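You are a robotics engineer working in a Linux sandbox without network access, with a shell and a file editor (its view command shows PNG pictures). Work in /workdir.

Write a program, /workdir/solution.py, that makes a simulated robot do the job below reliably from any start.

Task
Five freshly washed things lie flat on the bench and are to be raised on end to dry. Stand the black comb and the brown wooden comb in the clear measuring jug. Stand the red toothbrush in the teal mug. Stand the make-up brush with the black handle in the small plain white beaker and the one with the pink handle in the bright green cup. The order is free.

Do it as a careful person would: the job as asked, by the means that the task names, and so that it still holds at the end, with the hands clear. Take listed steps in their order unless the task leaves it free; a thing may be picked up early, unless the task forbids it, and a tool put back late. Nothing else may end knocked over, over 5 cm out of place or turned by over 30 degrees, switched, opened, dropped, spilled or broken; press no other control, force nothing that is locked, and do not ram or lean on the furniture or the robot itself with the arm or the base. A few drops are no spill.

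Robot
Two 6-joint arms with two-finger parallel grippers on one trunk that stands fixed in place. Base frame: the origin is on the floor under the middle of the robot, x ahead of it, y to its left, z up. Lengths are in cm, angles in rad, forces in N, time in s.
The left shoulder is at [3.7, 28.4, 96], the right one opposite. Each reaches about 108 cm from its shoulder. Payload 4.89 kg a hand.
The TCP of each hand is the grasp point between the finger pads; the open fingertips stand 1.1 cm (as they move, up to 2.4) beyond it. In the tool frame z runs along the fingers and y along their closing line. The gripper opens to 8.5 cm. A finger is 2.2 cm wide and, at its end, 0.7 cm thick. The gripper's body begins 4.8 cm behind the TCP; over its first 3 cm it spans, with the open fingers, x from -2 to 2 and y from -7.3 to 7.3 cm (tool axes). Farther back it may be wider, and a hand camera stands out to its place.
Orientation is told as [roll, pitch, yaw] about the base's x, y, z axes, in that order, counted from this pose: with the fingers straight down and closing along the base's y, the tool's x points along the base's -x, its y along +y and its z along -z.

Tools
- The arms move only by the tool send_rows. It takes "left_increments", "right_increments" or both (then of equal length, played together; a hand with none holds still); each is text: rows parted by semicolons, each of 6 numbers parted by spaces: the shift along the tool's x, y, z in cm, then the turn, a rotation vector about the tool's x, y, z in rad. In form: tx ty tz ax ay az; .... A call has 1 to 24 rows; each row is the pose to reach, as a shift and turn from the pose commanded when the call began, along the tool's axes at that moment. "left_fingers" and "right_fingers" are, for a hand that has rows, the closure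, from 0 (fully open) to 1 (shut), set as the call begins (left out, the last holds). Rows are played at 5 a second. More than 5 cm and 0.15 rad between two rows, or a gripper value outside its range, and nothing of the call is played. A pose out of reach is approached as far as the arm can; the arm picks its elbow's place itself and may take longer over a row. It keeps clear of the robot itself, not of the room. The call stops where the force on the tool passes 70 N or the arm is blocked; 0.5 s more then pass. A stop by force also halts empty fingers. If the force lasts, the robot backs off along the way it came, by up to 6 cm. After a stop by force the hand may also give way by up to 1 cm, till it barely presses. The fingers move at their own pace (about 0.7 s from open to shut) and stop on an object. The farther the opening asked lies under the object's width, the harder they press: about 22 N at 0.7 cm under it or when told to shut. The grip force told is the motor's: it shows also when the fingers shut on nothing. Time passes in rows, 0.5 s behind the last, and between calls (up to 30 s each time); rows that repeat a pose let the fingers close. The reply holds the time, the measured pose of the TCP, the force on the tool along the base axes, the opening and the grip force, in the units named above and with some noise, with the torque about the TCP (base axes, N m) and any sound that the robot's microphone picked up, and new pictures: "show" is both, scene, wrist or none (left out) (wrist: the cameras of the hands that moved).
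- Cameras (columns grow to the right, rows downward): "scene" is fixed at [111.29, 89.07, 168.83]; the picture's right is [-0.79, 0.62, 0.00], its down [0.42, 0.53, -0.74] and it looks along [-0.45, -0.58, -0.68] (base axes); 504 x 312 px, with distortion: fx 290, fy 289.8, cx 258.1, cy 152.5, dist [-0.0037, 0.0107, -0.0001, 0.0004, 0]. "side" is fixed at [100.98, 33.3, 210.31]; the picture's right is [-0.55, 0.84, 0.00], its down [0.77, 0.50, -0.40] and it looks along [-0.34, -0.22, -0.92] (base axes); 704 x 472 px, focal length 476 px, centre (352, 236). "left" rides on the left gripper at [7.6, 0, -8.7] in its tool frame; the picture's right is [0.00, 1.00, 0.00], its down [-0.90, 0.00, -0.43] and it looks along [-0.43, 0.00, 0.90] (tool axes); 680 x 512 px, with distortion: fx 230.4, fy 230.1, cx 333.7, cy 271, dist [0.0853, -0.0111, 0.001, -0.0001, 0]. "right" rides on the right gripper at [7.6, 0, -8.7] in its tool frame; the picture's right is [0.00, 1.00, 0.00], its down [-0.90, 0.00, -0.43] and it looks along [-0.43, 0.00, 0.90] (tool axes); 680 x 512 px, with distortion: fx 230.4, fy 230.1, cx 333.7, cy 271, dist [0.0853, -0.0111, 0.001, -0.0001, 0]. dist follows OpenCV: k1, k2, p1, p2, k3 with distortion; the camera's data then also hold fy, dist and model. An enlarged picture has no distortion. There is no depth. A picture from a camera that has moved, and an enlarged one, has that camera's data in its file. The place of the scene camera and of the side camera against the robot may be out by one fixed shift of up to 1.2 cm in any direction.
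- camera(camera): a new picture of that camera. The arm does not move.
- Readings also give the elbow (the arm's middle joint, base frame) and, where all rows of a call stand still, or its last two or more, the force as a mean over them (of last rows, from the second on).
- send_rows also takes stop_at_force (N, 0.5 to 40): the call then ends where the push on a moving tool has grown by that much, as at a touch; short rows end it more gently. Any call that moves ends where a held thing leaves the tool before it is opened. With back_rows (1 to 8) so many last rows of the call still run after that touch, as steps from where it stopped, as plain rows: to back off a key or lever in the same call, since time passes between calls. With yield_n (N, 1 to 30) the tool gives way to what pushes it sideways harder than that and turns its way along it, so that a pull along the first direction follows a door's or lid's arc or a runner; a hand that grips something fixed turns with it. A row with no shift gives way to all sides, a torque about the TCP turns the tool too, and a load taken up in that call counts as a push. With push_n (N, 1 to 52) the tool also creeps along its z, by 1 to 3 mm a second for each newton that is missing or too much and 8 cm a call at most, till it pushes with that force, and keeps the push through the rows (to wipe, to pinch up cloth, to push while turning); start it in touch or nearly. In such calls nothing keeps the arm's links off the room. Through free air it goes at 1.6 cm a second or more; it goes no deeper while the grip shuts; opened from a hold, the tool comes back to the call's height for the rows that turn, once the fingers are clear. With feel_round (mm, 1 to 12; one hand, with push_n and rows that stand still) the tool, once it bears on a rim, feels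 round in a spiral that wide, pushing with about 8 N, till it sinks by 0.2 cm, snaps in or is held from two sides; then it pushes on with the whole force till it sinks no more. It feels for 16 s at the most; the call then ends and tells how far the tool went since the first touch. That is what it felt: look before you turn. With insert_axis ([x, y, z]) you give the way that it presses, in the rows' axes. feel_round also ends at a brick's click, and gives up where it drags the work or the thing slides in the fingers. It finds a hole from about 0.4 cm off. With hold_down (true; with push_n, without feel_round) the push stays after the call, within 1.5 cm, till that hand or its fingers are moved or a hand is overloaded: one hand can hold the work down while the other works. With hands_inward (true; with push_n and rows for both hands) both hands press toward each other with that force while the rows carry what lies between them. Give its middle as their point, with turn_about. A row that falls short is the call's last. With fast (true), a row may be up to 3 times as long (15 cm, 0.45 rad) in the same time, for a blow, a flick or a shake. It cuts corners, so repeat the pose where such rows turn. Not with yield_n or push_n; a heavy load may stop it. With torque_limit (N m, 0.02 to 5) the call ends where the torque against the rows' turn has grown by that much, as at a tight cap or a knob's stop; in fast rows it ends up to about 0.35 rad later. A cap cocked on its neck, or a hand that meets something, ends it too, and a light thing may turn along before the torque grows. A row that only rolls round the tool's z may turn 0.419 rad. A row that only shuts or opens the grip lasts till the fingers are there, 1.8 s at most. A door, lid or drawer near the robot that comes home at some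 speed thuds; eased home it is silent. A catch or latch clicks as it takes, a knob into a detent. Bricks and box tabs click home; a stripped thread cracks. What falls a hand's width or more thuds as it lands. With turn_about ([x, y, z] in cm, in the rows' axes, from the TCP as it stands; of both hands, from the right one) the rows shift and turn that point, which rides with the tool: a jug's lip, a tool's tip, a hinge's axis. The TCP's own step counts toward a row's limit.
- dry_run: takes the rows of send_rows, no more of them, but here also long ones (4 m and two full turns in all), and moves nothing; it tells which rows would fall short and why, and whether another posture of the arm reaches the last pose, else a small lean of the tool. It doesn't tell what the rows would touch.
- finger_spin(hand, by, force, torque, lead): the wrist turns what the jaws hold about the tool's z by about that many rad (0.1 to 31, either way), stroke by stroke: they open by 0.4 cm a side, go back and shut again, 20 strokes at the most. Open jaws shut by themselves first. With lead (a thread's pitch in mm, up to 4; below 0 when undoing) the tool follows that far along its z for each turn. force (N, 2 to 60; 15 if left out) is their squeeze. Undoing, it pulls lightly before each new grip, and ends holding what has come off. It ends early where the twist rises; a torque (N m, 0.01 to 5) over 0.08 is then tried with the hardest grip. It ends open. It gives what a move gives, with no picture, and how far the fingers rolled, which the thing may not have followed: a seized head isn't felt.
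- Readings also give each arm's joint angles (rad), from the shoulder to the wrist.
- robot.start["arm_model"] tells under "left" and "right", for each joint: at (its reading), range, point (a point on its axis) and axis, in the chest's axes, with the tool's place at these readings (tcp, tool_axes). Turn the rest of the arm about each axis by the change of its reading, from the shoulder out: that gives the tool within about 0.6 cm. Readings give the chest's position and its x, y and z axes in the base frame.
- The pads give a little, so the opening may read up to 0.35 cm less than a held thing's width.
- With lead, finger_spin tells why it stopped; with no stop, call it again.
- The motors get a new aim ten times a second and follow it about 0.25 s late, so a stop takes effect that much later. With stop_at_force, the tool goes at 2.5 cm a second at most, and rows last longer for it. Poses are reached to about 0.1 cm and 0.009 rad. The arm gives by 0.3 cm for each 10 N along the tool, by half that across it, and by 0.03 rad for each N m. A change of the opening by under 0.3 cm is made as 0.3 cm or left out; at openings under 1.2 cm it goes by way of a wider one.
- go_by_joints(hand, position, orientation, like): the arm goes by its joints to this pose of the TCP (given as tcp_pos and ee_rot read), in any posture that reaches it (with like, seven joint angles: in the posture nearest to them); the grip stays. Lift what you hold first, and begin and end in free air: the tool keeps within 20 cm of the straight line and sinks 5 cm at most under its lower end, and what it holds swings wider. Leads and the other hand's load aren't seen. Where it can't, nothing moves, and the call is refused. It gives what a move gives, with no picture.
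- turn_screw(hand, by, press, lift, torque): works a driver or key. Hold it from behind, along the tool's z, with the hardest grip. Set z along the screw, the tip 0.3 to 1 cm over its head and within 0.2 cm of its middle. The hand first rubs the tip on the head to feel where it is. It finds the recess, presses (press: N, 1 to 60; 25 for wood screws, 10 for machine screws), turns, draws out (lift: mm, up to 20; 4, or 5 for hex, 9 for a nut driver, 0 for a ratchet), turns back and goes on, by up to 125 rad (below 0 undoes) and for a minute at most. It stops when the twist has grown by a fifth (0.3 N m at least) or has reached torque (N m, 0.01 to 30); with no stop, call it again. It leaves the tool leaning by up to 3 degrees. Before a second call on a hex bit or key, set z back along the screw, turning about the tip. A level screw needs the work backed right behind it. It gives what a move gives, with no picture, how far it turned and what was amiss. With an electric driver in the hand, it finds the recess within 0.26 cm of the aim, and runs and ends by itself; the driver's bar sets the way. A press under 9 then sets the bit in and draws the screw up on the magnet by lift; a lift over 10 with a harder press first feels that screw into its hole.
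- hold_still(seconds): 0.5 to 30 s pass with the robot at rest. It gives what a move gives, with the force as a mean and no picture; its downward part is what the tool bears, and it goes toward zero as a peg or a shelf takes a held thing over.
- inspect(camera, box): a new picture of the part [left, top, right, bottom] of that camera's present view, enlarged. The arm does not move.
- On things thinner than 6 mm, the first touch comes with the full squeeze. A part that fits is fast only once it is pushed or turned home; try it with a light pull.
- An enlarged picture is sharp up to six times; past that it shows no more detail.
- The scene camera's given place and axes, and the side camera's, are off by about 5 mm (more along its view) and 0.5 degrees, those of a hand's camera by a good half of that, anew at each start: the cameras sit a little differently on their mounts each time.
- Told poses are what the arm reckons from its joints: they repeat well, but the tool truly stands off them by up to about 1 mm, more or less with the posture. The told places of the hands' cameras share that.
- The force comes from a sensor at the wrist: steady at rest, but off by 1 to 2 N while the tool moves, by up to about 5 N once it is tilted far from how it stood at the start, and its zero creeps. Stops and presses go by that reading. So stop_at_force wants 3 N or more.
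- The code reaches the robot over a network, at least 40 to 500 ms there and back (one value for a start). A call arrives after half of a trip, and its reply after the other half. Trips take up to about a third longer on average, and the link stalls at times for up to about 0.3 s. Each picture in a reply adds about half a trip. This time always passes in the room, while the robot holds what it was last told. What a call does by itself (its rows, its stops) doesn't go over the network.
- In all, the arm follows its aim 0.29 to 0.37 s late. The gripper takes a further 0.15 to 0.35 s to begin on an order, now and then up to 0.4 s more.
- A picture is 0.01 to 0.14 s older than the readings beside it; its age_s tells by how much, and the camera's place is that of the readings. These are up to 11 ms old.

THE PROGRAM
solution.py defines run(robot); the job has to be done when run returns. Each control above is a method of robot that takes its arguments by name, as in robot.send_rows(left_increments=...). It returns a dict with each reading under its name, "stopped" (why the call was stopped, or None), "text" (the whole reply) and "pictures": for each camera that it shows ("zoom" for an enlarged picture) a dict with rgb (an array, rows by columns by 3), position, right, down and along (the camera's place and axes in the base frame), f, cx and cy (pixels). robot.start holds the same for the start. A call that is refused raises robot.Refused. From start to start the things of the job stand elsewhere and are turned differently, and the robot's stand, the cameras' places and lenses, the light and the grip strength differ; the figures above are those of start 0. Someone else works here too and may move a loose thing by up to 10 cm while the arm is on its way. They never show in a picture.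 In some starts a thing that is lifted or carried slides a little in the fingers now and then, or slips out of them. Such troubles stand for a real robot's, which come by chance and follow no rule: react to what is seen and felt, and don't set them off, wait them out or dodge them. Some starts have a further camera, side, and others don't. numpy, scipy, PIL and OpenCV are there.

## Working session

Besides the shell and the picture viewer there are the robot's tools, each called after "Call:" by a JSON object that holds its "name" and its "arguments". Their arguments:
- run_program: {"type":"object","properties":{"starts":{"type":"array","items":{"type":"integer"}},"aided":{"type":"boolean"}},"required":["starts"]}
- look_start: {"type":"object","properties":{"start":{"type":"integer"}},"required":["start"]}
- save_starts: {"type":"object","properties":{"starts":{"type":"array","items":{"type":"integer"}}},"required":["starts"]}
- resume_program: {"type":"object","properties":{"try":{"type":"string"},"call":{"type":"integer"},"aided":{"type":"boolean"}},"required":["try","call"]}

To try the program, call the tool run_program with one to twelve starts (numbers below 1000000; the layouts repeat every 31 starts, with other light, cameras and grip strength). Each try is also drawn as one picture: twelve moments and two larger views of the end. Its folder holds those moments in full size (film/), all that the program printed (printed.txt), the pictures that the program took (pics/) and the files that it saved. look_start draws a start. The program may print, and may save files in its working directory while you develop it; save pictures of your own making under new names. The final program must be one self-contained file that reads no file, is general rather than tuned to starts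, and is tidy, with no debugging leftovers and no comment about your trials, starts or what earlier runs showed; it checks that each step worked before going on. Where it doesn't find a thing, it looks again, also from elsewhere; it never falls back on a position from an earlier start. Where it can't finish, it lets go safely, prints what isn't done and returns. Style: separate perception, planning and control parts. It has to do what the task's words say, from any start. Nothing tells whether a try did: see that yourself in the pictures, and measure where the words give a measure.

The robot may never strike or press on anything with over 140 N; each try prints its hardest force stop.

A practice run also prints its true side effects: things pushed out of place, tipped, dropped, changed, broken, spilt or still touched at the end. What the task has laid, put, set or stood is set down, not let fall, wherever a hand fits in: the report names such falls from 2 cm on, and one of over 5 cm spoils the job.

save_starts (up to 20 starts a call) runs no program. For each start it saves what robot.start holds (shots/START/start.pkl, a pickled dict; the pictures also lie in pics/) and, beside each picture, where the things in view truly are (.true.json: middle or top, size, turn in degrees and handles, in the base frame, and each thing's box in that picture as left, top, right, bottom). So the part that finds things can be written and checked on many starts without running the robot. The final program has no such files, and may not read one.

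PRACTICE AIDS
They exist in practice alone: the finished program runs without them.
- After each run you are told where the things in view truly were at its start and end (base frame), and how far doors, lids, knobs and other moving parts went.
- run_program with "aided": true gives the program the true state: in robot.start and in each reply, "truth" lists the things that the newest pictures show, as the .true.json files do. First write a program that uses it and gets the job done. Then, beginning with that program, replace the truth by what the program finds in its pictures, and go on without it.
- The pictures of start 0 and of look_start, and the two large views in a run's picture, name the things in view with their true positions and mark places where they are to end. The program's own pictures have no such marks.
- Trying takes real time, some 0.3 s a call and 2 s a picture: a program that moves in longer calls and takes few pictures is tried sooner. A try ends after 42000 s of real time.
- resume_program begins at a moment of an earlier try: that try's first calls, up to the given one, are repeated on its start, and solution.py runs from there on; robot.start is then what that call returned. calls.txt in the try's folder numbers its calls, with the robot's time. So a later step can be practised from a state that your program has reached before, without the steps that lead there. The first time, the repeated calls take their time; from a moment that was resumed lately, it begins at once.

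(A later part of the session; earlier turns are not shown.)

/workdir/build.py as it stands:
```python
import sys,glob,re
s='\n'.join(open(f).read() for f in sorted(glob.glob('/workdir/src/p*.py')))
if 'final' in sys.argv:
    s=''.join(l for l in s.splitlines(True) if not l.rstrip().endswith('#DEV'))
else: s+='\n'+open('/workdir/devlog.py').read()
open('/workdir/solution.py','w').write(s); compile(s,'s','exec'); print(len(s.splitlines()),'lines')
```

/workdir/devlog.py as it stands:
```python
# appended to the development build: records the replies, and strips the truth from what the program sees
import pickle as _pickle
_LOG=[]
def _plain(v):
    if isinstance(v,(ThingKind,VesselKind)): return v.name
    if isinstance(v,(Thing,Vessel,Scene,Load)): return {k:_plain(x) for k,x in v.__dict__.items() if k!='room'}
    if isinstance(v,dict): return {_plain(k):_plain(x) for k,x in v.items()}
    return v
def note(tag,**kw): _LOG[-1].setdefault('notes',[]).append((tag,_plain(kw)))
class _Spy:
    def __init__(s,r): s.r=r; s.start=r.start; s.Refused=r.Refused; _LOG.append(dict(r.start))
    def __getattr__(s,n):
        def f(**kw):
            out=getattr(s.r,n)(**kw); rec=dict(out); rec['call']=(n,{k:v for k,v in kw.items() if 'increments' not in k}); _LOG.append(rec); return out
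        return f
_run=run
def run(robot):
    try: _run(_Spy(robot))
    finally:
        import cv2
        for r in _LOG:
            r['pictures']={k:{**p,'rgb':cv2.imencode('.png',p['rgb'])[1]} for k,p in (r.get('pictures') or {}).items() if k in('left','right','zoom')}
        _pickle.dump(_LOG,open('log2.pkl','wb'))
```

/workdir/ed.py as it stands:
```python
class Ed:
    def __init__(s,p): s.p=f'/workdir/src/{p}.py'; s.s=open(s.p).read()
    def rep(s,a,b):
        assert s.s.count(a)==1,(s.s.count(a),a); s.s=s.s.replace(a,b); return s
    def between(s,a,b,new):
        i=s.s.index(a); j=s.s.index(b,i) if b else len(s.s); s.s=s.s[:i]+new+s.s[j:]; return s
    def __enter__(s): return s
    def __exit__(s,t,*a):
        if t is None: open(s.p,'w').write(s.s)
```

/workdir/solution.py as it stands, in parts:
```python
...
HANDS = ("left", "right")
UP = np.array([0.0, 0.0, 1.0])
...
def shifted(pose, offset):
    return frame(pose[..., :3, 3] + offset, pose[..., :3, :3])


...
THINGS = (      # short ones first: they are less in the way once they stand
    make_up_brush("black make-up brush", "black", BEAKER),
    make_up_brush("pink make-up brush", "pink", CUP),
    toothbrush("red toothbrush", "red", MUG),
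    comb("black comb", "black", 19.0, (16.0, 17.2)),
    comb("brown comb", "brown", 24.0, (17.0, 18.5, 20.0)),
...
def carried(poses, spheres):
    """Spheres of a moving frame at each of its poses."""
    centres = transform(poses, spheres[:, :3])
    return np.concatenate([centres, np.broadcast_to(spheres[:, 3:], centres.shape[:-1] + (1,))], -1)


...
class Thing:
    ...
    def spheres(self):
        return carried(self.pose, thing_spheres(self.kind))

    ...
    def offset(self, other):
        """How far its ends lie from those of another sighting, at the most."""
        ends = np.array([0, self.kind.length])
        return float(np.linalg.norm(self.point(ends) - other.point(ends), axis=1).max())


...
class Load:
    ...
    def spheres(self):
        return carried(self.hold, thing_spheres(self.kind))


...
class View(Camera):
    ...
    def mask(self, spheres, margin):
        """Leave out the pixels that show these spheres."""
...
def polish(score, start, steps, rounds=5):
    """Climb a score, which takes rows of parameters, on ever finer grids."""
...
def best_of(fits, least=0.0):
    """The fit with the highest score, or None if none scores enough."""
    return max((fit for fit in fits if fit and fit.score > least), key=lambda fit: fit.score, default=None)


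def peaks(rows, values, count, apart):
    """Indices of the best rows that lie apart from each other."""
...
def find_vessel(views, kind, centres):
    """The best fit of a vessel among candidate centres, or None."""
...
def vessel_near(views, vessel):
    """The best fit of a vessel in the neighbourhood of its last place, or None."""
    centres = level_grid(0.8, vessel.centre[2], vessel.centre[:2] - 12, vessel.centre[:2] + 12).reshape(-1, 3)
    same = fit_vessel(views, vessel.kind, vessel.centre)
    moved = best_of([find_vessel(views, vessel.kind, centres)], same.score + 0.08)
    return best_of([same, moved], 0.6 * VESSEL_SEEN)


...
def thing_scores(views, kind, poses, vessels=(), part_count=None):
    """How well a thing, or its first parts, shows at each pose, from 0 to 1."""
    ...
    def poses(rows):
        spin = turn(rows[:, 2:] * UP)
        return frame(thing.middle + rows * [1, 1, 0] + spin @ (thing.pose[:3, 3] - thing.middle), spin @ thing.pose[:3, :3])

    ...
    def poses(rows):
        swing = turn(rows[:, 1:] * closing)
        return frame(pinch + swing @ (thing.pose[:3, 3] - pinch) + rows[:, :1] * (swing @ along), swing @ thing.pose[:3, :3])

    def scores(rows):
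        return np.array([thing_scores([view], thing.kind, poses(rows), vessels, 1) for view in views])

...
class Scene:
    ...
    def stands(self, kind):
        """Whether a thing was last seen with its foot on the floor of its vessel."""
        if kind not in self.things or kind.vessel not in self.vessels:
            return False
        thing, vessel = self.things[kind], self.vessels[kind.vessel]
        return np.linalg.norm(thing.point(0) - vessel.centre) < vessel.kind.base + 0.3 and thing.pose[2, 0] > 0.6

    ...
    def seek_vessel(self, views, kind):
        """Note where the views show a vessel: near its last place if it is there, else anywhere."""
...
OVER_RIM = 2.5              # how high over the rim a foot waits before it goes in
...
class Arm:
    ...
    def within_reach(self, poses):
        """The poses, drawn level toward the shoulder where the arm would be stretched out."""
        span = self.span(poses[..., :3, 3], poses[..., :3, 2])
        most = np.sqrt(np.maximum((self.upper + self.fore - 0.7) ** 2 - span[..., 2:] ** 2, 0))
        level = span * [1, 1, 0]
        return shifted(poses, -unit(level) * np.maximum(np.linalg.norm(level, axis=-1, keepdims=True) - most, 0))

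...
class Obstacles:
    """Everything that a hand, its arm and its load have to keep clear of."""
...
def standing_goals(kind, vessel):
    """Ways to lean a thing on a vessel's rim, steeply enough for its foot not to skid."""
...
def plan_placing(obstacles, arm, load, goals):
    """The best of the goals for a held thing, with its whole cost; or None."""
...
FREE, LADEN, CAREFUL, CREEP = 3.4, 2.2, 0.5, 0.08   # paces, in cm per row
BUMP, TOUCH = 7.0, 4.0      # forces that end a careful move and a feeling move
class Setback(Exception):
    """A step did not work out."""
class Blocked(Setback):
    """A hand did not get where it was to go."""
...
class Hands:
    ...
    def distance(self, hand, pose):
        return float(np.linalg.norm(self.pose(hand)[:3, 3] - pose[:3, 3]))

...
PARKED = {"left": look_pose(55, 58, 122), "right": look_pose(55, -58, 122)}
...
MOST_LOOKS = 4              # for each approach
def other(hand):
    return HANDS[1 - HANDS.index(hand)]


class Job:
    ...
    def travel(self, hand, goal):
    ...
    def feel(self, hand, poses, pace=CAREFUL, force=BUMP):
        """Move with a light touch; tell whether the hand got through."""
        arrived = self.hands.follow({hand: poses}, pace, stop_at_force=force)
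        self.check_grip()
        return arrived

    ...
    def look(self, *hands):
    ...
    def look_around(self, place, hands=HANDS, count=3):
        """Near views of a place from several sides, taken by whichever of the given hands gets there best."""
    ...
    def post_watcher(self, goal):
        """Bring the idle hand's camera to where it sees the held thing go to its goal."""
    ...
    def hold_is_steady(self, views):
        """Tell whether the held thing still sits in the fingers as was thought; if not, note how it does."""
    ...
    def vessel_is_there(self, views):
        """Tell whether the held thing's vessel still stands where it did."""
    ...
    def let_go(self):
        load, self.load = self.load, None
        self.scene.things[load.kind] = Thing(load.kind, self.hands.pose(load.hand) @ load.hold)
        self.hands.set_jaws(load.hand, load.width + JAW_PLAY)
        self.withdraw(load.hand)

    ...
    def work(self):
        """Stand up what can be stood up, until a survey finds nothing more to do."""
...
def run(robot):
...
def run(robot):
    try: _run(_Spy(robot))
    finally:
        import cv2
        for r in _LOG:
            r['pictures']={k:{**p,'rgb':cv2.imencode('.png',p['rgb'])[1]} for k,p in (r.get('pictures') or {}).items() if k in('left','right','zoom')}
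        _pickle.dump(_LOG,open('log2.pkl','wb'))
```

```bash
cd /workdir; cat > e8.py <<'E'
from ed import Ed
with Ed('p2_perception') as e:
    e.between('VESSEL_SEEN, LYING_SEEN','LOOKS = {','''# Scores, from 0 to 1, that count as a sighting:
VESSEL_SEEN, CLEAR_VESSEL_SEEN, VESSEL_PLAINLY_SEEN = 0.35, 0.2, 0.47
LYING_SEEN, STILL_SEEN, PLAINLY_SEEN = 0.45, 0.33, 0.62
HELD_SEEN, STANDING_SEEN, FALLEN_SEEN = 0.5, 0.26, 0.4
''')
    e.s=e.s.replace('CLEARLY_SEEN','PLAINLY_SEEN')
    e.rep('''    return best_of(fit_vessel(views, kind, centres[i]) for i in peaks(centres, values, 4, 2.5))
''','''    return best_of((fit_vessel(views, kind, centres[i]) for i in peaks(centres, values, 4, 2.5)), least_score(kind))
''')
    e.rep('''def fit_vessel(''','''def least_score(kind):
    return CLEAR_VESSEL_SEEN if kind.clear else VESSEL_SEEN


def fit_vessel(''')
    e.rep("best_of([same, moved], 0.6 * VESSEL_SEEN)","best_of([same, moved], least_score(vessel.kind))")
    e.rep("best_of([find_vessel(views, kind, region)], VESSEL_SEEN)","find_vessel(views, kind, region)")
    e.rep("1.5 * STANDING_SEEN","FALLEN_SEEN")
    e.between('    scores = thing_scores(views[:3], kind, poses(trials), vessels)','# ---- The whole scene','''    def scores(rows, views=views):
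        return np.mean([thing_scores([view], kind, poses(rows), vessels) for view in views], 0)

    starts = trials[peaks(trials * [1, 1, 5, 1], scores(trials, views[:3]), 2, 2.0)]
    fits = [polish(scores, start, [0.5, 0.5, 0.08, 0.3 * kind.flat], 3) for start in starts]
    return best_of(Thing(kind, poses(row[None])[0], score) for row, score in fits)


''')
with Ed('p4_control') as e:
    e.rep('''        self.reading = self.robot.send_rows(**options)
''','''        try:
            self.reading = self.robot.send_rows(**options)
        except self.robot.Refused as refusal:
            raise Blocked(f"a move was refused: {refusal}") from refusal
''')
with Ed('p5_job') as e:
    e.s=e.s.replace('CLEARLY_SEEN','PLAINLY_SEEN')
    e.rep('''        self.places = {}        # over which each thing was last known to be
''','''        self.places = {}        # over which each thing was last known to be
        self.strayed = set()    # vessels that were noticed away from their places
''')
    e.rep('''        for hand in sorted(HANDS, key=lambda hand: self.hands.distance(hand, PARKED[hand])):
            self.travel(hand, PARKED[hand])
''','''        """Bring both hands straight up and then aside."""
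        for hand in sorted(HANDS, key=lambda hand: self.hands.distance(hand, PARKED[hand])):
            pose = self.hands.pose(hand)
            with suppress(Blocked):
                self.travel(hand, self.arms[hand].within_reach(shifted(pose, max(ALOFT - pose[2, 3], 0) * UP)))
            self.travel(hand, PARKED[hand])
''')
    e.rep('''MOST_TRIES = 6 ''','''ALOFT = 112.0               # from this height on a hand is over all that stands in the job
MOST_TRIES = 6 ''')
    e.rep('''    def sight(self, hand, thing):
        """Where a thing is now, as a hand's camera shows it."""
        scene, views = self.scene, self.look(hand)
''','''    def mind_vessels(self, views):
        """Break off a step if the views plainly show that a vessel has been moved."""
        for kind, vessel in self.scene.vessels.items():
            found = kind not in self.strayed and best_of([vessel_near(views, vessel)], VESSEL_PLAINLY_SEEN)
            if found and found.offset(vessel) > 2.5:
                self.strayed.add(kind)
                self.scene.vessels[kind] = replace(found, handles=vessel.handles)
                raise Setback(f"the {kind.name} has been moved")

    def sight(self, hand, thing):
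        """Where a thing is now, as a hand's camera shows it."""
        scene, views = self.scene, self.look(hand)
        self.mind_vessels(views)
''')
    e.rep("-(0.4 if self.felt else 1.2) * UP","-(0.8 if self.felt else 1.2) * UP")
    e.between("    def vessel_is_there(self, views):","    def let_go(self):",'''    def vessel_is_there(self, views, trusted):
        """Tell whether the held thing's vessel still stands where it did; if it does not show, whether it is trusted to."""
        load = self.load
        vessel = self.scene.vessels[load.kind.vessel]
        for view in views:
            view.mask(carried(self.hands.pose(load.hand), load.spheres()), 0.3)
        found = vessel_near(views, vessel)
        self.log += f" v{found.score if found else 0:.2f} {found.offset(vessel) if found else 0:.1f}"  #DEV
        return found.offset(vessel) < 1.2 if found else trusted

    def refind_vessel(self):
        kind = self.load.kind.vessel
        vessel = self.scene.vessels[kind]
        views = self.look_around(vessel.centre + vessel.kind.height / 2 * UP, [other(self.load.hand)])
        self.scene.seek_vessel(views, kind)
        if kind not in self.scene.vessels:
            self.scene.vessels[kind] = vessel
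            raise Setback(f"the {kind.name} is no longer where it was")
        print('  vessel moved', (self.scene.vessels[kind].centre - vessel.centre).round(1), self.scene.vessels[kind].score)  #DEV

    def lower(self, goal, views, trusted):
        """Lower the held thing to its goal while its vessel stays in place; tell whether it got there."""
        hand, tool = self.load.hand, partial(goal.tool, self.load)
        if not (self.vessel_is_there(views, trusted) and self.feel(hand, [tool(goal.entry - OVER_RIM - 2)])):
            return False
        if not (self.vessel_is_there(self.look(*HANDS), trusted) and self.feel(hand, [tool(0.8)])):
            return False
        self.feel(hand, [shifted(tool(), 0.5 * UP)])
        self.feel(hand, [tool()], CREEP, TOUCH)
        return True

    def insert(self):
        """Bring the held thing over its vessel and down to the floor, watching both."""
        hand, kind, refound = self.load.hand, self.load.kind, False
        for _ in range(MOST_LOOKS):
            goals = standing_goals(kind, self.scene.vessels[kind.vessel])
            goal = plan_placing(Obstacles(self.scene), self.arms[hand], self.load, goals)
            if not goal:
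                raise Setback("it cannot be stood up as it is held")
            self.post_watcher(goal)
            over = goal.tool(self.load, goal.entry)
            self.travel(hand, over)
            views = self.look(*HANDS)
            if self.hold_is_steady(views):
                if self.lower(goal, views, refound):
                    return
                self.feel(hand, [over])
                self.refind_vessel()
                refound = True
        raise Setback("it did not go in")

''')
    e.rep('''        if not any(self.insert() for _ in range(MOST_LOOKS)):
            raise Setback("it did not go in")
''','''        self.insert()
''')
    e.between("def run(robot):",None,'''def run(robot):
    job = Job(robot)
    job.work()
    for step in (job.free_hands, job.park):
        try:
            step()
        except Setback as setback:
            print(f"The hands may not be clear: {setback}.")
    undone = [kind for kind in THINGS if not job.scene.stands(kind)]
    for kind in undone:
        print(f"Not done: the {kind.name} is not seen standing in the {kind.vessel.name}.")
    if not undone:
        print("All five things are seen standing in their vessels.")
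''')
E
python3 e8.py && python3 build.py && python3 -m pyflakes solution.py 2>&1 | head
```

```text
1880 lines
python3.13: No module named pyflakes
```

```bash
cd /workdir; cat > e9.py <<'E'
from ed import Ed
with Ed('p5_job') as e:
    e.rep('''        if not (self.vessel_is_there(self.look(*HANDS), trusted) and self.feel(hand, [tool(0.8)])):
            return False
''','''        if not self.vessel_is_there(self.look(*HANDS), trusted):
            return False
        if not self.feel(hand, [tool(0.8)]):
            return self.hands.distance(hand, tool(0.8)) < 1.2
''')
E
python3 e9.py && python3 build.py
```

```text
1882 lines
```

Call:
{"name": "run_program", "arguments": {"starts": [64,65,66,69,70,72,73,74], "aided": true}}

```text
start 64: the program ran to its end; ended at 450 s after 164 calls; force stops 0; side effects: none; picture: runs/012_start64/film.png
truly, at the start (base frame, cm): toothbrush middle [72.5, -57.1, 86.7], turned -81.0 degrees; tooth mug top [70.7, -42.3, 86.5], turned 77.0 degrees; comb middle [79.6, 39.4, 86.2], turned 72.0 degrees; bench jug top [67.2, 16.5, 86.4], turned 5.0 degrees; comb middle [66.1, 57.1, 86.2], turned 109.0 degrees; make-up brush middle [86.3, -11.0, 87.0], turned -86.0 degrees; rinse beaker top [75.3, -2.6, 86.5], turned -163.0 degrees; make-up brush middle [91.2, -11.0, 87.0], turned -95.0 degrees; soda cup top [74.1, -12.9, 86.5], turned -4.0 degrees; tooth mug middle [70.7, -42.3, 91.0], turned 77.0 degrees; bench jug middle [68.7, 16.6, 93.2], turned 5.0 degrees; weighing cup middle [74.1, -12.9, 89.8], turned -4.0 degrees; rinsing beaker middle [75.3, -2.6, 90.0], turned -163.0 degrees; heated roller middle [90.0, -24.5, 89.0], turned -90.0 degrees; heated roller middle [90.0, -34.9, 89.0],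 turned -90.0 degrees; heated roller middle [91.2, -29.7, 89.0], turned -90.0 degrees
truly, at the end (base frame, cm): toothbrush middle [73.0, -42.3, 95.5], turned 0.0 degrees; comb middle [69.4, 12.5, 95.8], turned 120.0 degrees; bench jug top [67.1, 16.4, 86.4], turned 6.0 degrees; comb middle [68.2, 21.0, 98.2], turned -104.0 degrees; make-up brush middle [76.9, -1.6, 93.9], turned 34.0 degrees; rinse beaker top [75.3, -2.6, 86.5], turned -163.0 degrees; make-up brush middle [76.6, -11.4, 93.9], turned 28.0 degrees; soda cup top [74.2, -12.8, 86.5], turned -4.0 degrees; tooth mug middle [70.7, -42.3, 91.0], turned 77.0 degrees
truly, parts that move: ultraviolet steriliser box start button slides from 0 (shut) to 3 (open) mm: -0 at the start, -0 to -0 on the way, -0 at the end; brush washer pad turns from 0 (shut) to 360 (open) degrees: 0 at the start, 0 to 0 on the way, 0 at the end; brush washer switch slides from 0 (shut) to 18 (open) mm: 0 at the start, 0 to 0 on the way, 0 at the end; ultraviolet steriliser box lid turns from 0 (shut) to 100 (open) degrees: -0 at the start, -0 to -0 on the way, -0 at the end; wax warmer dial turns from 0 (shut) to 180 (open) degrees: 0 at the start, 0 to 0 on the way, 0 at the end; straightener arm turns from 0 (shut) to 9 (open) degrees: 9 at the start, 9 to 9 on the way, 9 at the end
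survey 86.25 [0.64, 0.72, 0.68, 0.52] [('black m', 0.71, 0), ('pink ma', 0.8, 0), ('red too', 0.89, 0), ('black c', 0.73, 0), ('brown c', 0.92, 0)]
  touch -0.27 85.98
black m h0.62 0.7 v0.68 0.1 v0.63 0.1 st 0.57
pink ma h0.86 0.6 v0.68 0.1 v0.72 0.0 st 0.63
red too h0.69 1.7 h0.79 0.0 v0.66 0.1 v0.70 0.1 st 0.62
black c h0.69 0.7 v0.35 0.1 v0.32 0.0 st 0.55
  watcher 10.2
brown c h0.76 0.1 v0.24 0.3 v0.23 0.0 st 0.45
survey 85.98 [0.58, 0.6, 0.5, 0.43] [('black m', 0.51, 1), ('pink ma', 0.39, 1), ('red too', 0.64, 1), ('black c', 0.32, 1), ('brown c', 0.45, 1)]
All five things are seen standing in their vessels.

start 65: the program ran to its end; ended at 555 s after 186 calls; force stops 0; side effects: none; picture: runs/012_start65/film.png
truly, at the start (base frame, cm): toothbrush middle [71.7, -58.2, 86.7], turned -174.0 degrees; tooth mug top [76.7, -39.5, 86.5], turned -24.0 degrees; comb middle [70.6, 57.3, 86.2], turned 88.0 degrees; bench jug top [61.1, 15.1, 86.4], turned 174.0 degrees; comb middle [59.5, 37.3, 86.2], turned -121.0 degrees; make-up brush middle [81.3, -11.0, 87.0], turned -86.0 degrees; rinse beaker top [56.7, -1.3, 86.5], turned -166.0 degrees; make-up brush middle [86.2, -11.0, 87.0], turned -95.0 degrees; soda cup top [73.7, -21.6, 86.5], turned 88.0 degrees; bench jug middle [59.6, 15.2, 93.2], turned 174.0 degrees; weighing cup middle [73.7, -21.6, 89.8], turned 88.0 degrees; tooth mug middle [76.7, -39.5, 91.0], turned -24.0 degrees; rinsing beaker middle [56.7, -1.3, 90.0], turned -166.0 degrees; heated roller middle [85.0, -24.5, 89.0], turned -90.0 degrees; heated roller middle [85.0, -34.9, 89.0], turned -90.0 degrees; heated roller middle [86.2, -29.7, 89.0], turned -90.0 degrees
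truly, at the end (base frame, cm): toothbrush middle [79.0, -39.6, 95.5], turned -3.0 degrees; tooth mug top [76.7, -39.5, 86.5], turned -24.0 degrees; comb middle [60.1, 10.9, 95.8], turned 75.0 degrees; bench jug top [61.1, 15.1, 86.4], turned 174.0 degrees; comb middle [62.5, 19.6, 98.2], turned -102.0 degrees; make-up brush middle [58.4, -0.5, 93.9], turned 34.0 degrees; rinse beaker top [56.7, -1.3, 86.5], turned -166.0 degrees; make-up brush middle [76.5, -21.1, 93.9], turned 6.0 degrees; soda cup top [73.8, -21.6, 86.5], turned 88.0 degrees; tooth mug middle [76.7, -39.5, 91.0], turned -24.0 degrees; toothbrush head middle [88.8, -78.0, 104.9], turned -90.0 degrees; gel nail swatch middle [82.0, 53.8, 86.5], turned -96.0 degrees
truly, parts that move: ultraviolet steriliser box start button slides from 0 (shut) to 3 (open) mm: -0 at the start, -0 to -0 on the way, -0 at the end; electric toothbrush power button slides from 0 (shut) to 3 (open) mm: -0 at the start, -0 to -0 on the way, -0 at the end; brush washer pad turns from 0 (shut) to 360 (open) degrees: 0 at the start, 0 to 0 on the way, 0 at the end; brush washer switch slides from 0 (shut) to 18 (open) mm: 0 at the start, 0 to 0 on the way, 0 at the end; ultraviolet steriliser box lid turns from 0 (shut) to 100 (open) degrees: -0 at the start, -0 to -0 on the way, -0 at the end; nail lamp timer button slides from 0 (shut) to 3 (open) mm: -0 at the start, -0 to -0 on the way, -0 at the end; wax warmer dial turns from 0 (shut) to 180 (open) degrees: 0 at the start, 0 to 0 on the way, 0 at the end; straightener arm turns from 0 (shut) to 9 (open) degrees: 9 at the start, 9 to 9 on the way, 9 at the end
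survey 86.25 [0.62, 0.68, 0.53, 0.55] [('black m', 0.67, 0), ('pink ma', 0.78, 0), ('red too', 0.86, 0), ('black c', 0.78, 0), ('brown c', 0.84, 0)]
  plan black make-up brush left [ 4.5  -0.26  0.    3.14] False 3
  touch -0.31 85.94
black m h0.64 0.5 v0.70 0.3 v0.68 0.4 st 0.59
pink ma h0.84 0.5 v0.70 0.0 v0.73 0.1 st 0.60
  touch 0.15 86.1
red too h0.79 0.5 v0.75 0.1 v0.74 0.1 st 0.52
black c h0.00 0.0 v0.33 0.2 v0.32 0.2 st 0.57
brown c h0.61 0.4 v0.26 0.4 v0.27 0.4 st 0.50
survey 85.94 [0.56, 0.66, 0.42, 0.47] [('black m', 0.4, 1), ('pink ma', 0.39, 1), ('red too', 0.47, 1), ('black c', 0.38, 1), ('brown c', 0.64, 1)]
All five things are seen standing in their vessels.

start 66: the program ran to its end; ended at 640 s after 215 calls; force stops 0; side effects: none; picture: runs/012_start66/film.png
truly, at the start (base frame, cm): toothbrush middle [72.2, -53.6, 86.7], turned -73.0 degrees; tooth mug top [75.1, -25.5, 86.5], turned 16.0 degrees; comb middle [75.0, 45.0, 86.2], turned -90.0 degrees; bench jug top [67.4, 11.7, 86.4], turned 95.0 degrees; comb middle [61.8, 46.2, 86.2], turned -107.0 degrees; make-up brush middle [86.3, -6.0, 87.0], turned -86.0 degrees; rinse beaker top [77.0, -11.6, 86.5], turned 81.0 degrees; make-up brush middle [91.2, -6.0, 87.0], turned -95.0 degrees; soda cup top [63.4, -8.2, 86.5], turned 150.0 degrees; tooth mug middle [75.1, -25.5, 91.0], turned 16.0 degrees; bench jug middle [67.3, 13.1, 93.2], turned 95.0 degrees; weighing cup middle [63.4, -8.2, 89.8], turned 150.0 degrees; rinsing beaker middle [77.0, -11.6, 90.0], turned 81.0 degrees; heated roller middle [90.0, -29.9, 89.0], turned -90.0 degrees; heated roller middle [90.0, -19.5, 89.0], turned -90.0 degrees; heated roller middle [91.2, -24.7, 89.0], turned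 -90.0 degrees
truly, at the end (base frame, cm): toothbrush middle [77.3, -25.0, 95.5], turned 13.0 degrees; tooth mug top [75.1, -25.5, 86.5], turned 16.0 degrees; comb middle [71.6, 12.9, 95.8], turned -166.0 degrees; bench jug top [67.4, 11.7, 86.4], turned 95.0 degrees; comb middle [67.7, 9.1, 96.2], turned 89.0 degrees; make-up brush middle [78.6, -10.6, 93.9], turned 34.0 degrees; rinse beaker top [77.0, -11.6, 86.5], turned 81.0 degrees; make-up brush middle [66.1, -7.5, 93.9], turned 14.0 degrees; soda cup top [63.5, -8.2, 86.5], turned 150.0 degrees
truly, parts that move: ultraviolet steriliser box start button slides from 0 (shut) to 3 (open) mm: -0 at the start, -0 to -0 on the way, -0 at the end; brush washer switch slides from 0 (shut) to 18 (open) mm: 0 at the start, 0 to 0 on the way, 0 at the end; brush washer pad turns from 0 (shut) to 360 (open) degrees: 0 at the start, 0 to 0 on the way, 0 at the end; electric toothbrush power button slides from 0 (shut) to 3 (open) mm: -0 at the start, -0 to -0 on the way, -0 at the end; ultraviolet steriliser box lid turns from 0 (shut) to 100 (open) degrees: -0 at the start, -0 to -0 on the way, -0 at the end; straightener arm turns from 0 (shut) to 9 (open) degrees: 9 at the start, 9 to 9 on the way, 9 at the end; wax warmer dial turns from 0 (shut) to 180 (open) degrees: 0 at the start, 0 to 0 on the way, 0 at the end; hair straightener heat slider slides from 0 (shut) to 24 (open) mm: 0 at the start, 0 to 0 on the way, 0 at the end
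survey 86.0 [0.66, 0.76, 0.66, 0.59] [('black m', 0.71, 0), ('pink ma', 0.82, 0), ('red too', 0.85, 0), ('black c', 0.83, 0), ('brown c', 0.93, 0)]
  touch 0.05 86.05
black m h0.72 0.3 v0.72 0.0 v0.65 0.0 st 0.61
pink ma h0.89 0.4 v0.72 0.1 v0.76 0.2 st 0.60
red too h0.89 0.1 v0.81 0.1 v0.78 0.1 st 0.57
black c h0.00 0.0 v0.41 0.1 v0.41 0.1 st 0.62
  sight 0.73 5.1
  sight 0.63 0.3
  sight 0.65 0.4
  width 0.0
brown c
Setback: the fingers missed it. Looking at the bench again.
survey 85.99 [0.57, 0.67, 0.56, 0.54] [('black m', 0.43, 1), ('red too', 0.6, 1), ('black c', 0.52, 1), ('brown c', 0.91, 0)]
  fallen pink make-up brush (0.4394038775276894, array([66.5, -7.4, 93.9]), array([0.14, 0.02, 0.99]))
brown c h0.94 0.1 v0.39 0.1 v0.40 0.0 st 0.61
survey 85.99 [0.56, 0.67, 0.55, 0.5] [('black m', 0.45, 1), ('red too', 0.59, 1), ('black c', 0.38, 1), ('brown c', 0.71, 1)]
  fallen pink make-up brush (0.4016832160583886, array([66.5, -7.4, 93.9]), array([0.11, 0.01, 0.99]))
All five things are seen standing in their vessels.

start 69: the program ran to its end; ended at 580 s after 192 calls; force stops 0; side effects: none; picture: runs/012_start69/film.png
truly, at the start (base frame, cm): toothbrush middle [67.4, -61.3, 86.7], turned 140.0 degrees; tooth mug top [61.2, -25.3, 86.5], turned -117.0 degrees; comb middle [63.3, 65.3, 86.2], turned -137.0 degrees; bench jug top [68.9, 37.7, 86.4], turned 65.0 degrees; comb middle [55.7, 32.0, 86.2], turned -85.0 degrees; make-up brush middle [81.3, -6.0, 87.0], turned -86.0 degrees; rinse beaker top [62.8, 10.8, 86.5], turned -95.0 degrees; make-up brush middle [86.2, -6.0, 87.0], turned -95.0 degrees; soda cup top [63.4, -8.1, 86.5], turned -53.0 degrees; bench jug middle [69.5, 39.0, 93.2], turned 65.0 degrees; tooth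 mug middle [61.2, -25.3, 91.0], turned -117.0 degrees; weighing cup middle [63.4, -8.1, 89.8], turned -53.0 degrees; rinsing beaker middle [62.8, 10.8, 90.0], turned -95.0 degrees; ultraviolet steriliser box start button middle [82.8, 25.9, 91.2], slid to -0.0 (shut 0.0, open 0.3); ultraviolet steriliser box lid middle [84.9, 39.0, 91.7], turned to -0.0 degrees (shut 0.0, open 100.0); ultraviolet steriliser box middle [85.0, 36.6, 88.5], turned -90.0 degrees
truly, at the end (base frame, cm): toothbrush middle [61.2, -23.0, 95.5], turned 91.0 degrees; tooth mug top [61.2, -25.3, 86.5], turned -117.0 degrees; comb middle [72.1, 34.5, 95.8], turned 135.0 degrees; bench jug top [68.9, 37.7, 86.4], turned 65.0 degrees; comb middle [68.8, 42.5, 98.3], turned -92.0 degrees; make-up brush middle [64.1, 12.1, 93.9], turned 48.0 degrees; rinse beaker top [62.8, 10.8, 86.5], turned -95.0 degrees; make-up brush middle [65.5, -7.5, 93.1], turned 11.0 degrees; soda cup top [63.4, -8.1, 86.5], turned -53.0 degrees; bench jug middle [69.5, 39.0, 93.2], turned 65.0 degrees; toothbrush head middle [88.8, -73.0, 104.9], turned -90.0 degrees; electric toothbrush power button middle [87.4, -73.0, 96.5], slid to -0.0 (shut 0.0, open 0.3); gel nail swatch middle [82.0, 58.8, 86.5], turned -96.0 degrees
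truly, parts that move: ultraviolet steriliser box start button slides from 0 (shut) to 3 (open) mm: -0 at the start, -0 to -0 on the way, -0 at the end; ultraviolet steriliser box lid turns from 0 (shut) to 100 (open) degrees: -0 at the start, -0 to -0 on the way, -0 at the end; electric toothbrush power button slides from 0 (shut) to 3 (open) mm: -0 at the start, -0 to -0 on the way, -0 at the end; brush washer pad turns from 0 (shut) to 360 (open) degrees: 0 at the start, 0 to 0 on the way, 0 at the end; brush washer switch slides from 0 (shut) to 18 (open) mm: 0 at the start, 0 to 0 on the way, 0 at the end; wax warmer dial turns from 0 (shut) to 180 (open) degrees: 0 at the start, 0 to 0 on the way, 0 at the end; ultrasonic cleaner lid turns from 0 (shut) to 105 (open) degrees: -0 at the start, -0 to -0 on the way, -0 at the end; ultrasonic cleaner start button slides from 0 (shut) to 3 (open) mm: -0 at the start, -0 to -0 on the way, -0 at the end
survey 86.0 [0.63, 0.67, 0.6, 0.56] [('black m', 0.71, 0), ('pink ma', 0.82, 0), ('red too', 0.9, 0), ('black c', 0.84, 0), ('brown c', 0.92, 0)]
  touch -0.04 85.96
black m h0.58 0.4 v0.66 0.2 v0.59 0.1 st 0.64
pink ma h0.94 0.4 v0.79 0.0 v0.80 0.1 st 0.68
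red too
Setback: it slipped out of the fingers. Looking at the bench again.
survey 85.96 [0.63, 0.58, 0.53, 0.55] [('black m', 0.38, 1), ('pink ma', 0.45, 1), ('red too', 0.88, 0), ('black c', 0.85, 0), ('brown c', 0.91, 0)]
red too h0.81 0.8 v0.74 0.3 v0.71 0.3 st 0.46
black c h0.86 0.7 v0.35 0.2 v0.29 0.1 st 0.58
  watcher 16.2
brown c h0.00 0.0 v0.33 0.1 v0.27 0.2 st 0.48
survey 85.96 [0.61, 0.57, 0.52, 0.45] [('black m', 0.39, 1), ('pink ma', 0.45, 1), ('red too', 0.51, 1), ('black c', 0.29, 1), ('brown c', 0.56, 1)]
All five things are seen standing in their vessels.

start 70: the program ran to its end; ended at 456 s after 163 calls; force stops 0; side effects: none; picture: runs/012_start70/film.png
truly, at the start (base frame, cm): toothbrush middle [72.6, -56.3, 86.7], turned 105.0 degrees; tooth mug top [80.6, -23.3, 86.5], turned -146.0 degrees; comb middle [74.4, 49.2, 86.2], turned -104.0 degrees; bench jug top [72.2, 3.4, 86.4], turned 97.0 degrees; comb middle [61.2, 45.6, 86.2], turned 94.0 degrees; make-up brush middle [86.3, -6.0, 87.0], turned -86.0 degrees; rinse beaker top [62.8, 20.8, 86.5], turned 4.0 degrees; make-up brush middle [91.2, -6.0, 87.0], turned -95.0 degrees; soda cup top [67.6, -13.2, 86.5], turned -36.0 degrees; weighing cup middle [67.6, -13.2, 89.8], turned -36.0 degrees; rinsing beaker middle [62.8, 20.8, 90.0], turned 4.0 degrees; tooth mug middle [80.6, -23.3, 91.0], turned -146.0 degrees; ultraviolet steriliser box start button middle [87.8, 25.9, 91.2], slid to -0.0 (shut 0.0, open 0.3); ultraviolet steriliser box lid middle [89.9, 39.0, 91.7], turned to -0.0 degrees (shut 0.0, open 100.0); heated roller middle [90.0, -29.9, 89.0], turned -90.0 degrees; ultraviolet steriliser box middle [90.0, 36.6, 88.5], turned -90.0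 degrees
truly, at the end (base frame, cm): toothbrush middle [82.8, -22.6, 95.4], turned 19.0 degrees; tooth mug top [80.6, -23.3, 86.5], turned -146.0 degrees; comb middle [76.4, 4.5, 95.8], turned -164.0 degrees; bench jug top [72.2, 3.4, 86.4], turned 97.0 degrees; comb middle [72.0, 0.6, 96.3], turned 88.0 degrees; make-up brush middle [64.2, 22.0, 93.9], turned 42.0 degrees; rinse beaker top [62.8, 20.8, 86.5], turned 4.0 degrees; make-up brush middle [70.3, -12.5, 93.9], turned 13.0 degrees; soda cup top [67.6, -13.2, 86.5], turned -36.0 degrees
truly, parts that move: ultraviolet steriliser box start button slides from 0 (shut) to 3 (open) mm: -0 at the start, -0 to -0 on the way, -0 at the end; ultraviolet steriliser box lid turns from 0 (shut) to 100 (open) degrees: -0 at the start, -0 to -0 on the way, -0 at the end; electric toothbrush power button slides from 0 (shut) to 3 (open) mm: -0 at the start, -0 to -0 on the way, -0 at the end; brush washer switch slides from 0 (shut) to 18 (open) mm: 0 at the start, 0 to 0 on the way, 0 at the end; brush washer pad turns from 0 (shut) to 360 (open) degrees: 0 at the start, 0 to 0 on the way, 0 at the end; straightener arm turns from 0 (shut) to 9 (open) degrees: 9 at the start, 9 to 9 on the way, 9 at the end; bench second top drawer slides from 0 (shut) to 400 (open) mm: 0 at the start, 0 to 0 on the way, 0 at the end; wax warmer dial turns from 0 (shut) to 180 (open) degrees: 0 at the start, 0 to 0 on the way, 0 at the end
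survey 86.25 [0.7, 0.76, 0.71, 0.51] [('black m', 0.74, 0), ('pink ma', 0.82, 0), ('red too', 0.88, 0), ('black c', 0.77, 0), ('brown c', 0.94, 0)]
  touch -0.23 86.02
black m h0.66 0.6 v0.67 0.1 v0.65 0.3 st 0.67
pink ma h0.82 0.4 v0.74 0.0 v0.79 0.0 st 0.57
red too h0.75 0.4 v0.79 0.1 v0.81 0.1 st 0.38
black c h0.89 0.2 v0.38 0.2 v0.34 0.3 st 0.55
brown c h0.84 0.5 v0.41 0.2 v0.44 0.1 st 0.53
survey 86.02 [0.64, 0.67, 0.55, 0.42] [('black m', 0.48, 1), ('pink ma', 0.32, 1), ('red too', 0.59, 1), ('black c', 0.52, 1), ('brown c', 0.56, 1)]
All five things are seen standing in their vessels.

start 72: the program ran to its end; ended at 553 s after 195 calls; force stops 0; side effects: none; picture: runs/012_start72/film.png
truly, at the start (base frame, cm): toothbrush middle [69.7, -45.2, 86.7], turned -119.0 degrees; tooth mug top [57.1, -25.9, 86.5], turned -14.0 degrees; comb middle [66.4, 51.7, 86.2], turned 85.0 degrees; bench jug top [70.2, 12.7, 86.4], turned -1.0 degrees; comb middle [56.4, 48.4, 86.2], turned -87.0 degrees; make-up brush middle [81.3, -6.0, 87.0], turned -86.0 degrees; rinse beaker top [55.8, 20.8, 86.5], turned 107.0 degrees; make-up brush middle [86.2, -6.0, 87.0], turned -95.0 degrees; soda cup top [68.0, -6.6, 86.5], turned -156.0 degrees; tooth mug middle [57.1, -25.9, 91.0], turned -14.0 degrees; rinsing beaker middle [55.8, 20.8, 90.0], turned 107.0 degrees; ultraviolet steriliser box lid middle [84.9, 39.0, 91.7], turned to -0.0 degrees (shut 0.0, open 100.0); ultraviolet steriliser box start button middle [82.8, 25.9, 91.2], slid to -0.0 (shut 0.0, open 0.3); bench jug middle [71.7, 12.7, 93.2], turned -1.0 degrees; weighing cup middle [68.0, -6.6, 89.8], turned -156.0 degrees; ultraviolet steriliser box middle [85.0, 36.6, 88.5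], turned -90.0 degrees
truly, at the end (base frame, cm): toothbrush middle [59.4, -25.9, 95.5], turned -1.0 degrees; tooth mug top [57.1, -25.9, 86.5], turned -14.0 degrees; comb middle [72.4, 8.9, 95.8], turned 124.0 degrees; bench jug top [70.2, 12.7, 86.4], turned -1.0 degrees; comb middle [72.6, 16.8, 98.2], turned -119.0 degrees; make-up brush middle [56.9, 22.4, 93.9], turned 54.0 degrees; rinse beaker top [55.8, 20.8, 86.5], turned 107.0 degrees; make-up brush middle [70.4, -5.2, 93.9], turned 28.0 degrees; soda cup top [68.0, -6.6, 86.5], turned -156.0 degrees; toothbrush head middle [88.8, -73.0, 104.9], turned -90.0 degrees; electric toothbrush power button middle [87.4, -73.0, 96.5], slid to -0.0 (shut 0.0, open 0.3); gel nail swatch middle [82.0, 58.8, 86.5], turned -96.0 degrees
truly, parts that move: ultraviolet steriliser box lid turns from 0 (shut) to 100 (open) degrees: -0 at the start, -0 to -0 on the way, -0 at the end; ultraviolet steriliser box start button slides from 0 (shut) to 3 (open) mm: -0 at the start, -0 to -0 on the way, -0 at the end; electric toothbrush power button slides from 0 (shut) to 3 (open) mm: -0 at the start, -0 to -0 on the way, -0 at the end; brush washer switch slides from 0 (shut) to 18 (open) mm: 0 at the start, 0 to 0 on the way, 0 at the end; wax warmer dial turns from 0 (shut) to 180 (open) degrees: 0 at the start, 0 to 0 on the way, 0 at the end; ultrasonic cleaner lid turns from 0 (shut) to 105 (open) degrees: -0 at the start, -0 to -0 on the way, -0 at the end; ultrasonic cleaner start button slides from 0 (shut) to 3 (open) mm: -0 at the start, -0 to -0 on the way, -0 at the end; brush washer pad turns from 0 (shut) to 360 (open) degrees: 0 at the start, 0 to 0 on the way, 0 at the end
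survey 86.25 [0.73, 0.77, 0.5, 0.58] [('black m', 0.77, 0), ('pink ma', 0.84, 0), ('red too', 0.83, 0), ('black c', 0.91, 0), ('brown c', 0.94, 0)]
  touch -0.27 85.98
black m h0.79 0.5 v0.73 0.1 v0.67 0.2 st 0.68
pink ma h0.78 0.4 v0.71 0.0 v0.74 0.1 st 0.60
red too
Setback: it slipped out of the fingers. Looking at the bench again.
survey 85.98 [0.69, 0.64, 0.43, 0.56] [('black m', 0.45, 1), ('pink ma', 0.31, 1), ('red too', 0.78, 0), ('black c', 0.9, 0), ('brown c', 0.95, 0)]
red too h0.86 0.1 v0.78 0.0 v0.81 0.0 st 0.58
black c h0.00 0.0 v0.33 0.2 v0.34 0.1 st 0.56
brown c h0.71 1.4 h0.76 0.1 v0.27 0.2 v0.27 0.2 st 0.43
survey 85.98 [0.66, 0.62, 0.43, 0.47] [('black m', 0.44, 1), ('pink ma', 0.31, 1), ('red too', 0.41, 1), ('black c', 0.46, 1), ('brown c', 0.54, 1)]
All five things are seen standing in their vessels.

start 73: the program ran to its end; ended at 1070 s after 355 calls; force stops 0; side effects: none; picture: runs/012_start73/film.png
truly, at the start (base frame, cm): toothbrush middle [68.4, -55.1, 86.7], turned -15.0 degrees; tooth mug top [65.3, -34.4, 86.5], turned 163.0 degrees; comb middle [70.5, 56.8, 86.2], turned 106.0 degrees; bench jug top [63.3, 14.6, 86.4], turned 19.0 degrees; comb middle [63.6, 33.6, 86.2], turned 16.0 degrees; make-up brush middle [81.3, -11.0, 87.0], turned -86.0 degrees; rinse beaker top [72.0, 0.4, 86.5], turned 99.0 degrees; make-up brush middle [86.2, -11.0, 87.0], turned -95.0 degrees; soda cup top [64.3, -13.3, 86.5], turned -72.0 degrees; bench jug middle [64.7, 15.1, 93.2], turned 19.0 degrees; tooth mug middle [65.3, -34.4, 91.0], turned 163.0 degrees; weighing cup middle [64.3, -13.3, 89.8], turned -72.0 degrees; ultraviolet steriliser box start button middle [82.8, 20.9, 91.2], slid to -0.0 (shut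 0.0, open 0.3); rinsing beaker middle [72.0, 0.4, 90.0], turned 99.0 degrees; ultraviolet steriliser box lid middle [84.9, 34.0, 91.7], turned to -0.0 degrees (shut 0.0, open 100.0); ultraviolet steriliser box middle [85.0, 31.6, 88.5], turned -90.0 degrees
truly, at the end (base frame, cm): toothbrush middle [67.6, -34.3, 95.5], turned 0.0 degrees; tooth mug top [65.3, -34.4, 86.5], turned 163.0 degrees; comb middle [63.4, 9.5, 95.8], turned 131.0 degrees; bench jug top [60.5, 12.9, 86.4], turned 17.0 degrees; comb middle [59.1, 17.5, 98.3], turned -75.0 degrees; make-up brush middle [73.8, 0.8, 93.9], turned 10.0 degrees; rinse beaker top [72.0, 0.4, 86.5], turned 99.0 degrees; make-up brush middle [67.1, -12.6, 93.9], turned 12.0 degrees; soda cup top [64.5, -13.3, 86.5], turned -72.0 degrees; tooth mug middle [65.3, -34.4, 91.0], turned 163.0 degrees; toothbrush head middle [88.8, -78.0, 104.9], turned -90.0 degrees; gel nail swatch middle [82.0, 53.8, 86.5], turned -96.0 degrees
truly, parts that move: ultraviolet steriliser box start button slides from 0 (shut) to 3 (open) mm: -0 at the start, -0 to -0 on the way, -0 at the end; ultraviolet steriliser box lid turns from 0 (shut) to 100 (open) degrees: -0 at the start, -0 to -0 on the way, -0 at the end; electric toothbrush power button slides from 0 (shut) to 3 (open) mm: -0 at the start, -0 to -0 on the way, -0 at the end; brush washer pad turns from 0 (shut) to 360 (open) degrees: 0 at the start, 0 to 0 on the way, 0 at the end; brush washer switch slides from 0 (shut) to 18 (open) mm: 0 at the start, 0 to 0 on the way, 0 at the end; wax warmer dial turns from 0 (shut) to 180 (open) degrees: 0 at the start, 0 to 0 on the way, 0 at the end; roller heater switch slides from 0 (shut) to 18 (open) mm: 0 at the start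, 0 to 0 on the way, 0 at the end; straightener arm turns from 0 (shut) to 9 (open) degrees: 9 at the start, 9 to 9 on the way, 9 at the end
survey 86.25 [0.66, 0.66, 0.61, 0.57] [('black m', 0.74, 0), ('pink ma', 0.82, 0), ('red too', 0.88, 0), ('black c', 0.82, 0), ('brown c', 0.8, 0)]
  touch -0.26 85.99
black m h0.65 0.4 v0.64 0.3 v0.60 0.2 st 0.63
pink ma h0.80 0.6 v0.71 0.1 v0.77 0.1 st 0.53
red too
Setback: it slipped out of the fingers. Looking at the bench again.
survey 85.99 [0.65, 0.52, 0.49, 0.51] [('black m', 0.5, 1), ('red too', 0.88, 0), ('black c', 0.82, 0), ('brown c', 0.83, 0)]
  fallen pink make-up brush False
red too
Setback: it slipped out of the fingers. Looking at the bench again.
survey 85.99 [0.65, 0.51, 0.48, 0.5] [('black m', 0.51, 1), ('pink ma', 0.28, 1), ('red too', 0.87, 0), ('black c', 0.83, 0), ('brown c', 0.82, 0)]
black c h0.77 0.1 v0.44 0.2 v0.37 0.3 st 0.58
  watcher 13.3
  crowded way right 24.4
brown c
Setback: it slipped out of the fingers. Looking at the bench again.
survey 85.99 [0.66, 0.52, 0.46, 0.42] [('black m', 0.51, 1), ('red too', 0.87, 0), ('black c', 0.44, 1), ('brown c', 0.83, 0)]
  fallen pink make-up brush False
  watcher 11.1
  crowded way right 25.1
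  crowded way left 71205.6
  crowded way left 71205.6
  vessel moved [-2.7 -1.9  0. ] 0.3658036216499364
brown c h0.00 0.0 v0.29 3.2 h0.00 0.0 v0.38 0.2 v0.34 0.2 st 0.49
red too h0.70 0.2 v0.73 0.1 v0.68 0.1 st 0.46
survey 85.99 [0.59, 0.52, 0.49, 0.34] [('black m', 0.51, 1), ('pink ma', 0.28, 1), ('red too', 0.61, 1), ('black c', 0.38, 1), ('brown c', 0.52, 1)]
All five things are seen standing in their vessels.

start 74: the program ran to its end; ended at 525 s after 160 calls; force stops 0; side effects: none; picture: runs/012_start74/film.png
truly, at the start (base frame, cm): toothbrush middle [71.1, -60.9, 86.7], turned -68.0 degrees; tooth mug top [59.1, -45.5, 86.5], turned -145.0 degrees; comb middle [71.5, 40.0, 86.2], turned -104.0 degrees; bench jug top [60.0, -5.3, 86.4], turned 95.0 degrees; comb middle [57.1, 27.7, 86.2], turned -84.0 degrees; make-up brush middle [81.3, -16.0, 87.0], turned -86.0 degrees; rinse beaker top [73.5, -8.1, 86.5], turned 35.0 degrees; make-up brush middle [86.2, -16.0, 87.0], turned -95.0 degrees; soda cup top [66.6, -23.8, 86.5], turned 148.0 degrees; tooth mug middle [59.1, -45.5, 91.0], turned -145.0 degrees; bench jug middle [59.9, -3.9, 93.2], turned 95.0 degrees; weighing cup middle [66.6, -23.8, 89.8], turned 148.0 degrees; heated roller middle [85.0, -39.9, 89.0], turned -90.0 degrees; heated roller middle [86.2, -34.7, 89.0], turned -90.0 degrees; heated roller middle [86.2, -45.1, 89.0], turned -90.0 degrees; heated roller middle [85.0, -29.5, 89.0], turned -90.0 degrees
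truly, at the end (base frame, cm): toothbrush middle [61.2, -46.3, 95.5], turned -15.0 degrees; tooth mug top [59.1, -45.5, 86.5], turned -145.0 degrees; comb middle [64.2, -4.3, 95.8], turned -163.0 degrees; bench jug top [60.0, -5.3, 86.4], turned 95.0 degrees; comb middle [59.9, -10.6, 98.2], turned 92.0 degrees; make-up brush middle [73.2, -6.9, 93.3], turned 99.0 degrees; rinse beaker top [73.5, -8.2, 86.5], turned 35.0 degrees; make-up brush middle [69.5, -24.0, 93.9], turned -3.0 degrees; soda cup top [66.7, -23.8, 86.5], turned 149.0 degrees; tooth mug middle [59.1, -45.5, 91.0], turned -145.0 degrees
truly, parts that move: ultraviolet steriliser box start button slides from 0 (shut) to 3 (open) mm: -0 at the start, -0 to -0 on the way, -0 at the end; brush washer pad turns from 0 (shut) to 360 (open) degrees: 0 at the start, 0 to 0 on the way, 0 at the end; electric toothbrush power button slides from 0 (shut) to 3 (open) mm: -0 at the start, -0 to -0 on the way, -0 at the end; brush washer switch slides from 0 (shut) to 18 (open) mm: 0 at the start, 0 to 0 on the way, 0 at the end; ultraviolet steriliser box lid turns from 0 (shut) to 100 (open) degrees: -0 at the start, -0 to -0 on the way, -0 at the end; nail lamp timer button slides from 0 (shut) to 3 (open) mm: -0 at the start, -0 to -0 on the way, -0 at the end; wax warmer dial turns from 0 (shut) to 180 (open) degrees: 0 at the start, 0 to 0 on the way, 0 at the end; roller heater switch slides from 0 (shut) to 18 (open) mm: 0 at the start, 0 to 0 on the way, 0 at the end
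survey 85.5 [0.52, 0.59, 0.54, 0.51] [('black m', 0.71, 0), ('pink ma', 0.81, 0), ('red too', 0.84, 0), ('black c', 0.86, 0), ('brown c', 0.91, 0)]
  touch 0.46 85.96
black m h0.59 0.7 v0.64 0.3 v0.57 0.3 st 0.58
pink ma h0.87 0.2 v0.72 0.2 v0.73 0.2 st 0.64
red too h0.78 0.2 v0.77 0.1 v0.79 0.1 st 0.59
black c h0.00 0.0 v0.33 0.1 v0.33 0.1 st 0.60
brown c h0.96 0.2 v0.32 0.2 v0.28 0.2 st 0.37
survey 85.96 [0.58, 0.61, 0.58, 0.42] [('black m', 0.4, 1), ('pink ma', 0.4, 1), ('red too', 0.55, 1), ('black c', 0.37, 1), ('brown c', 0.5, 1)]
All five things are seen standing in their vessels.
```

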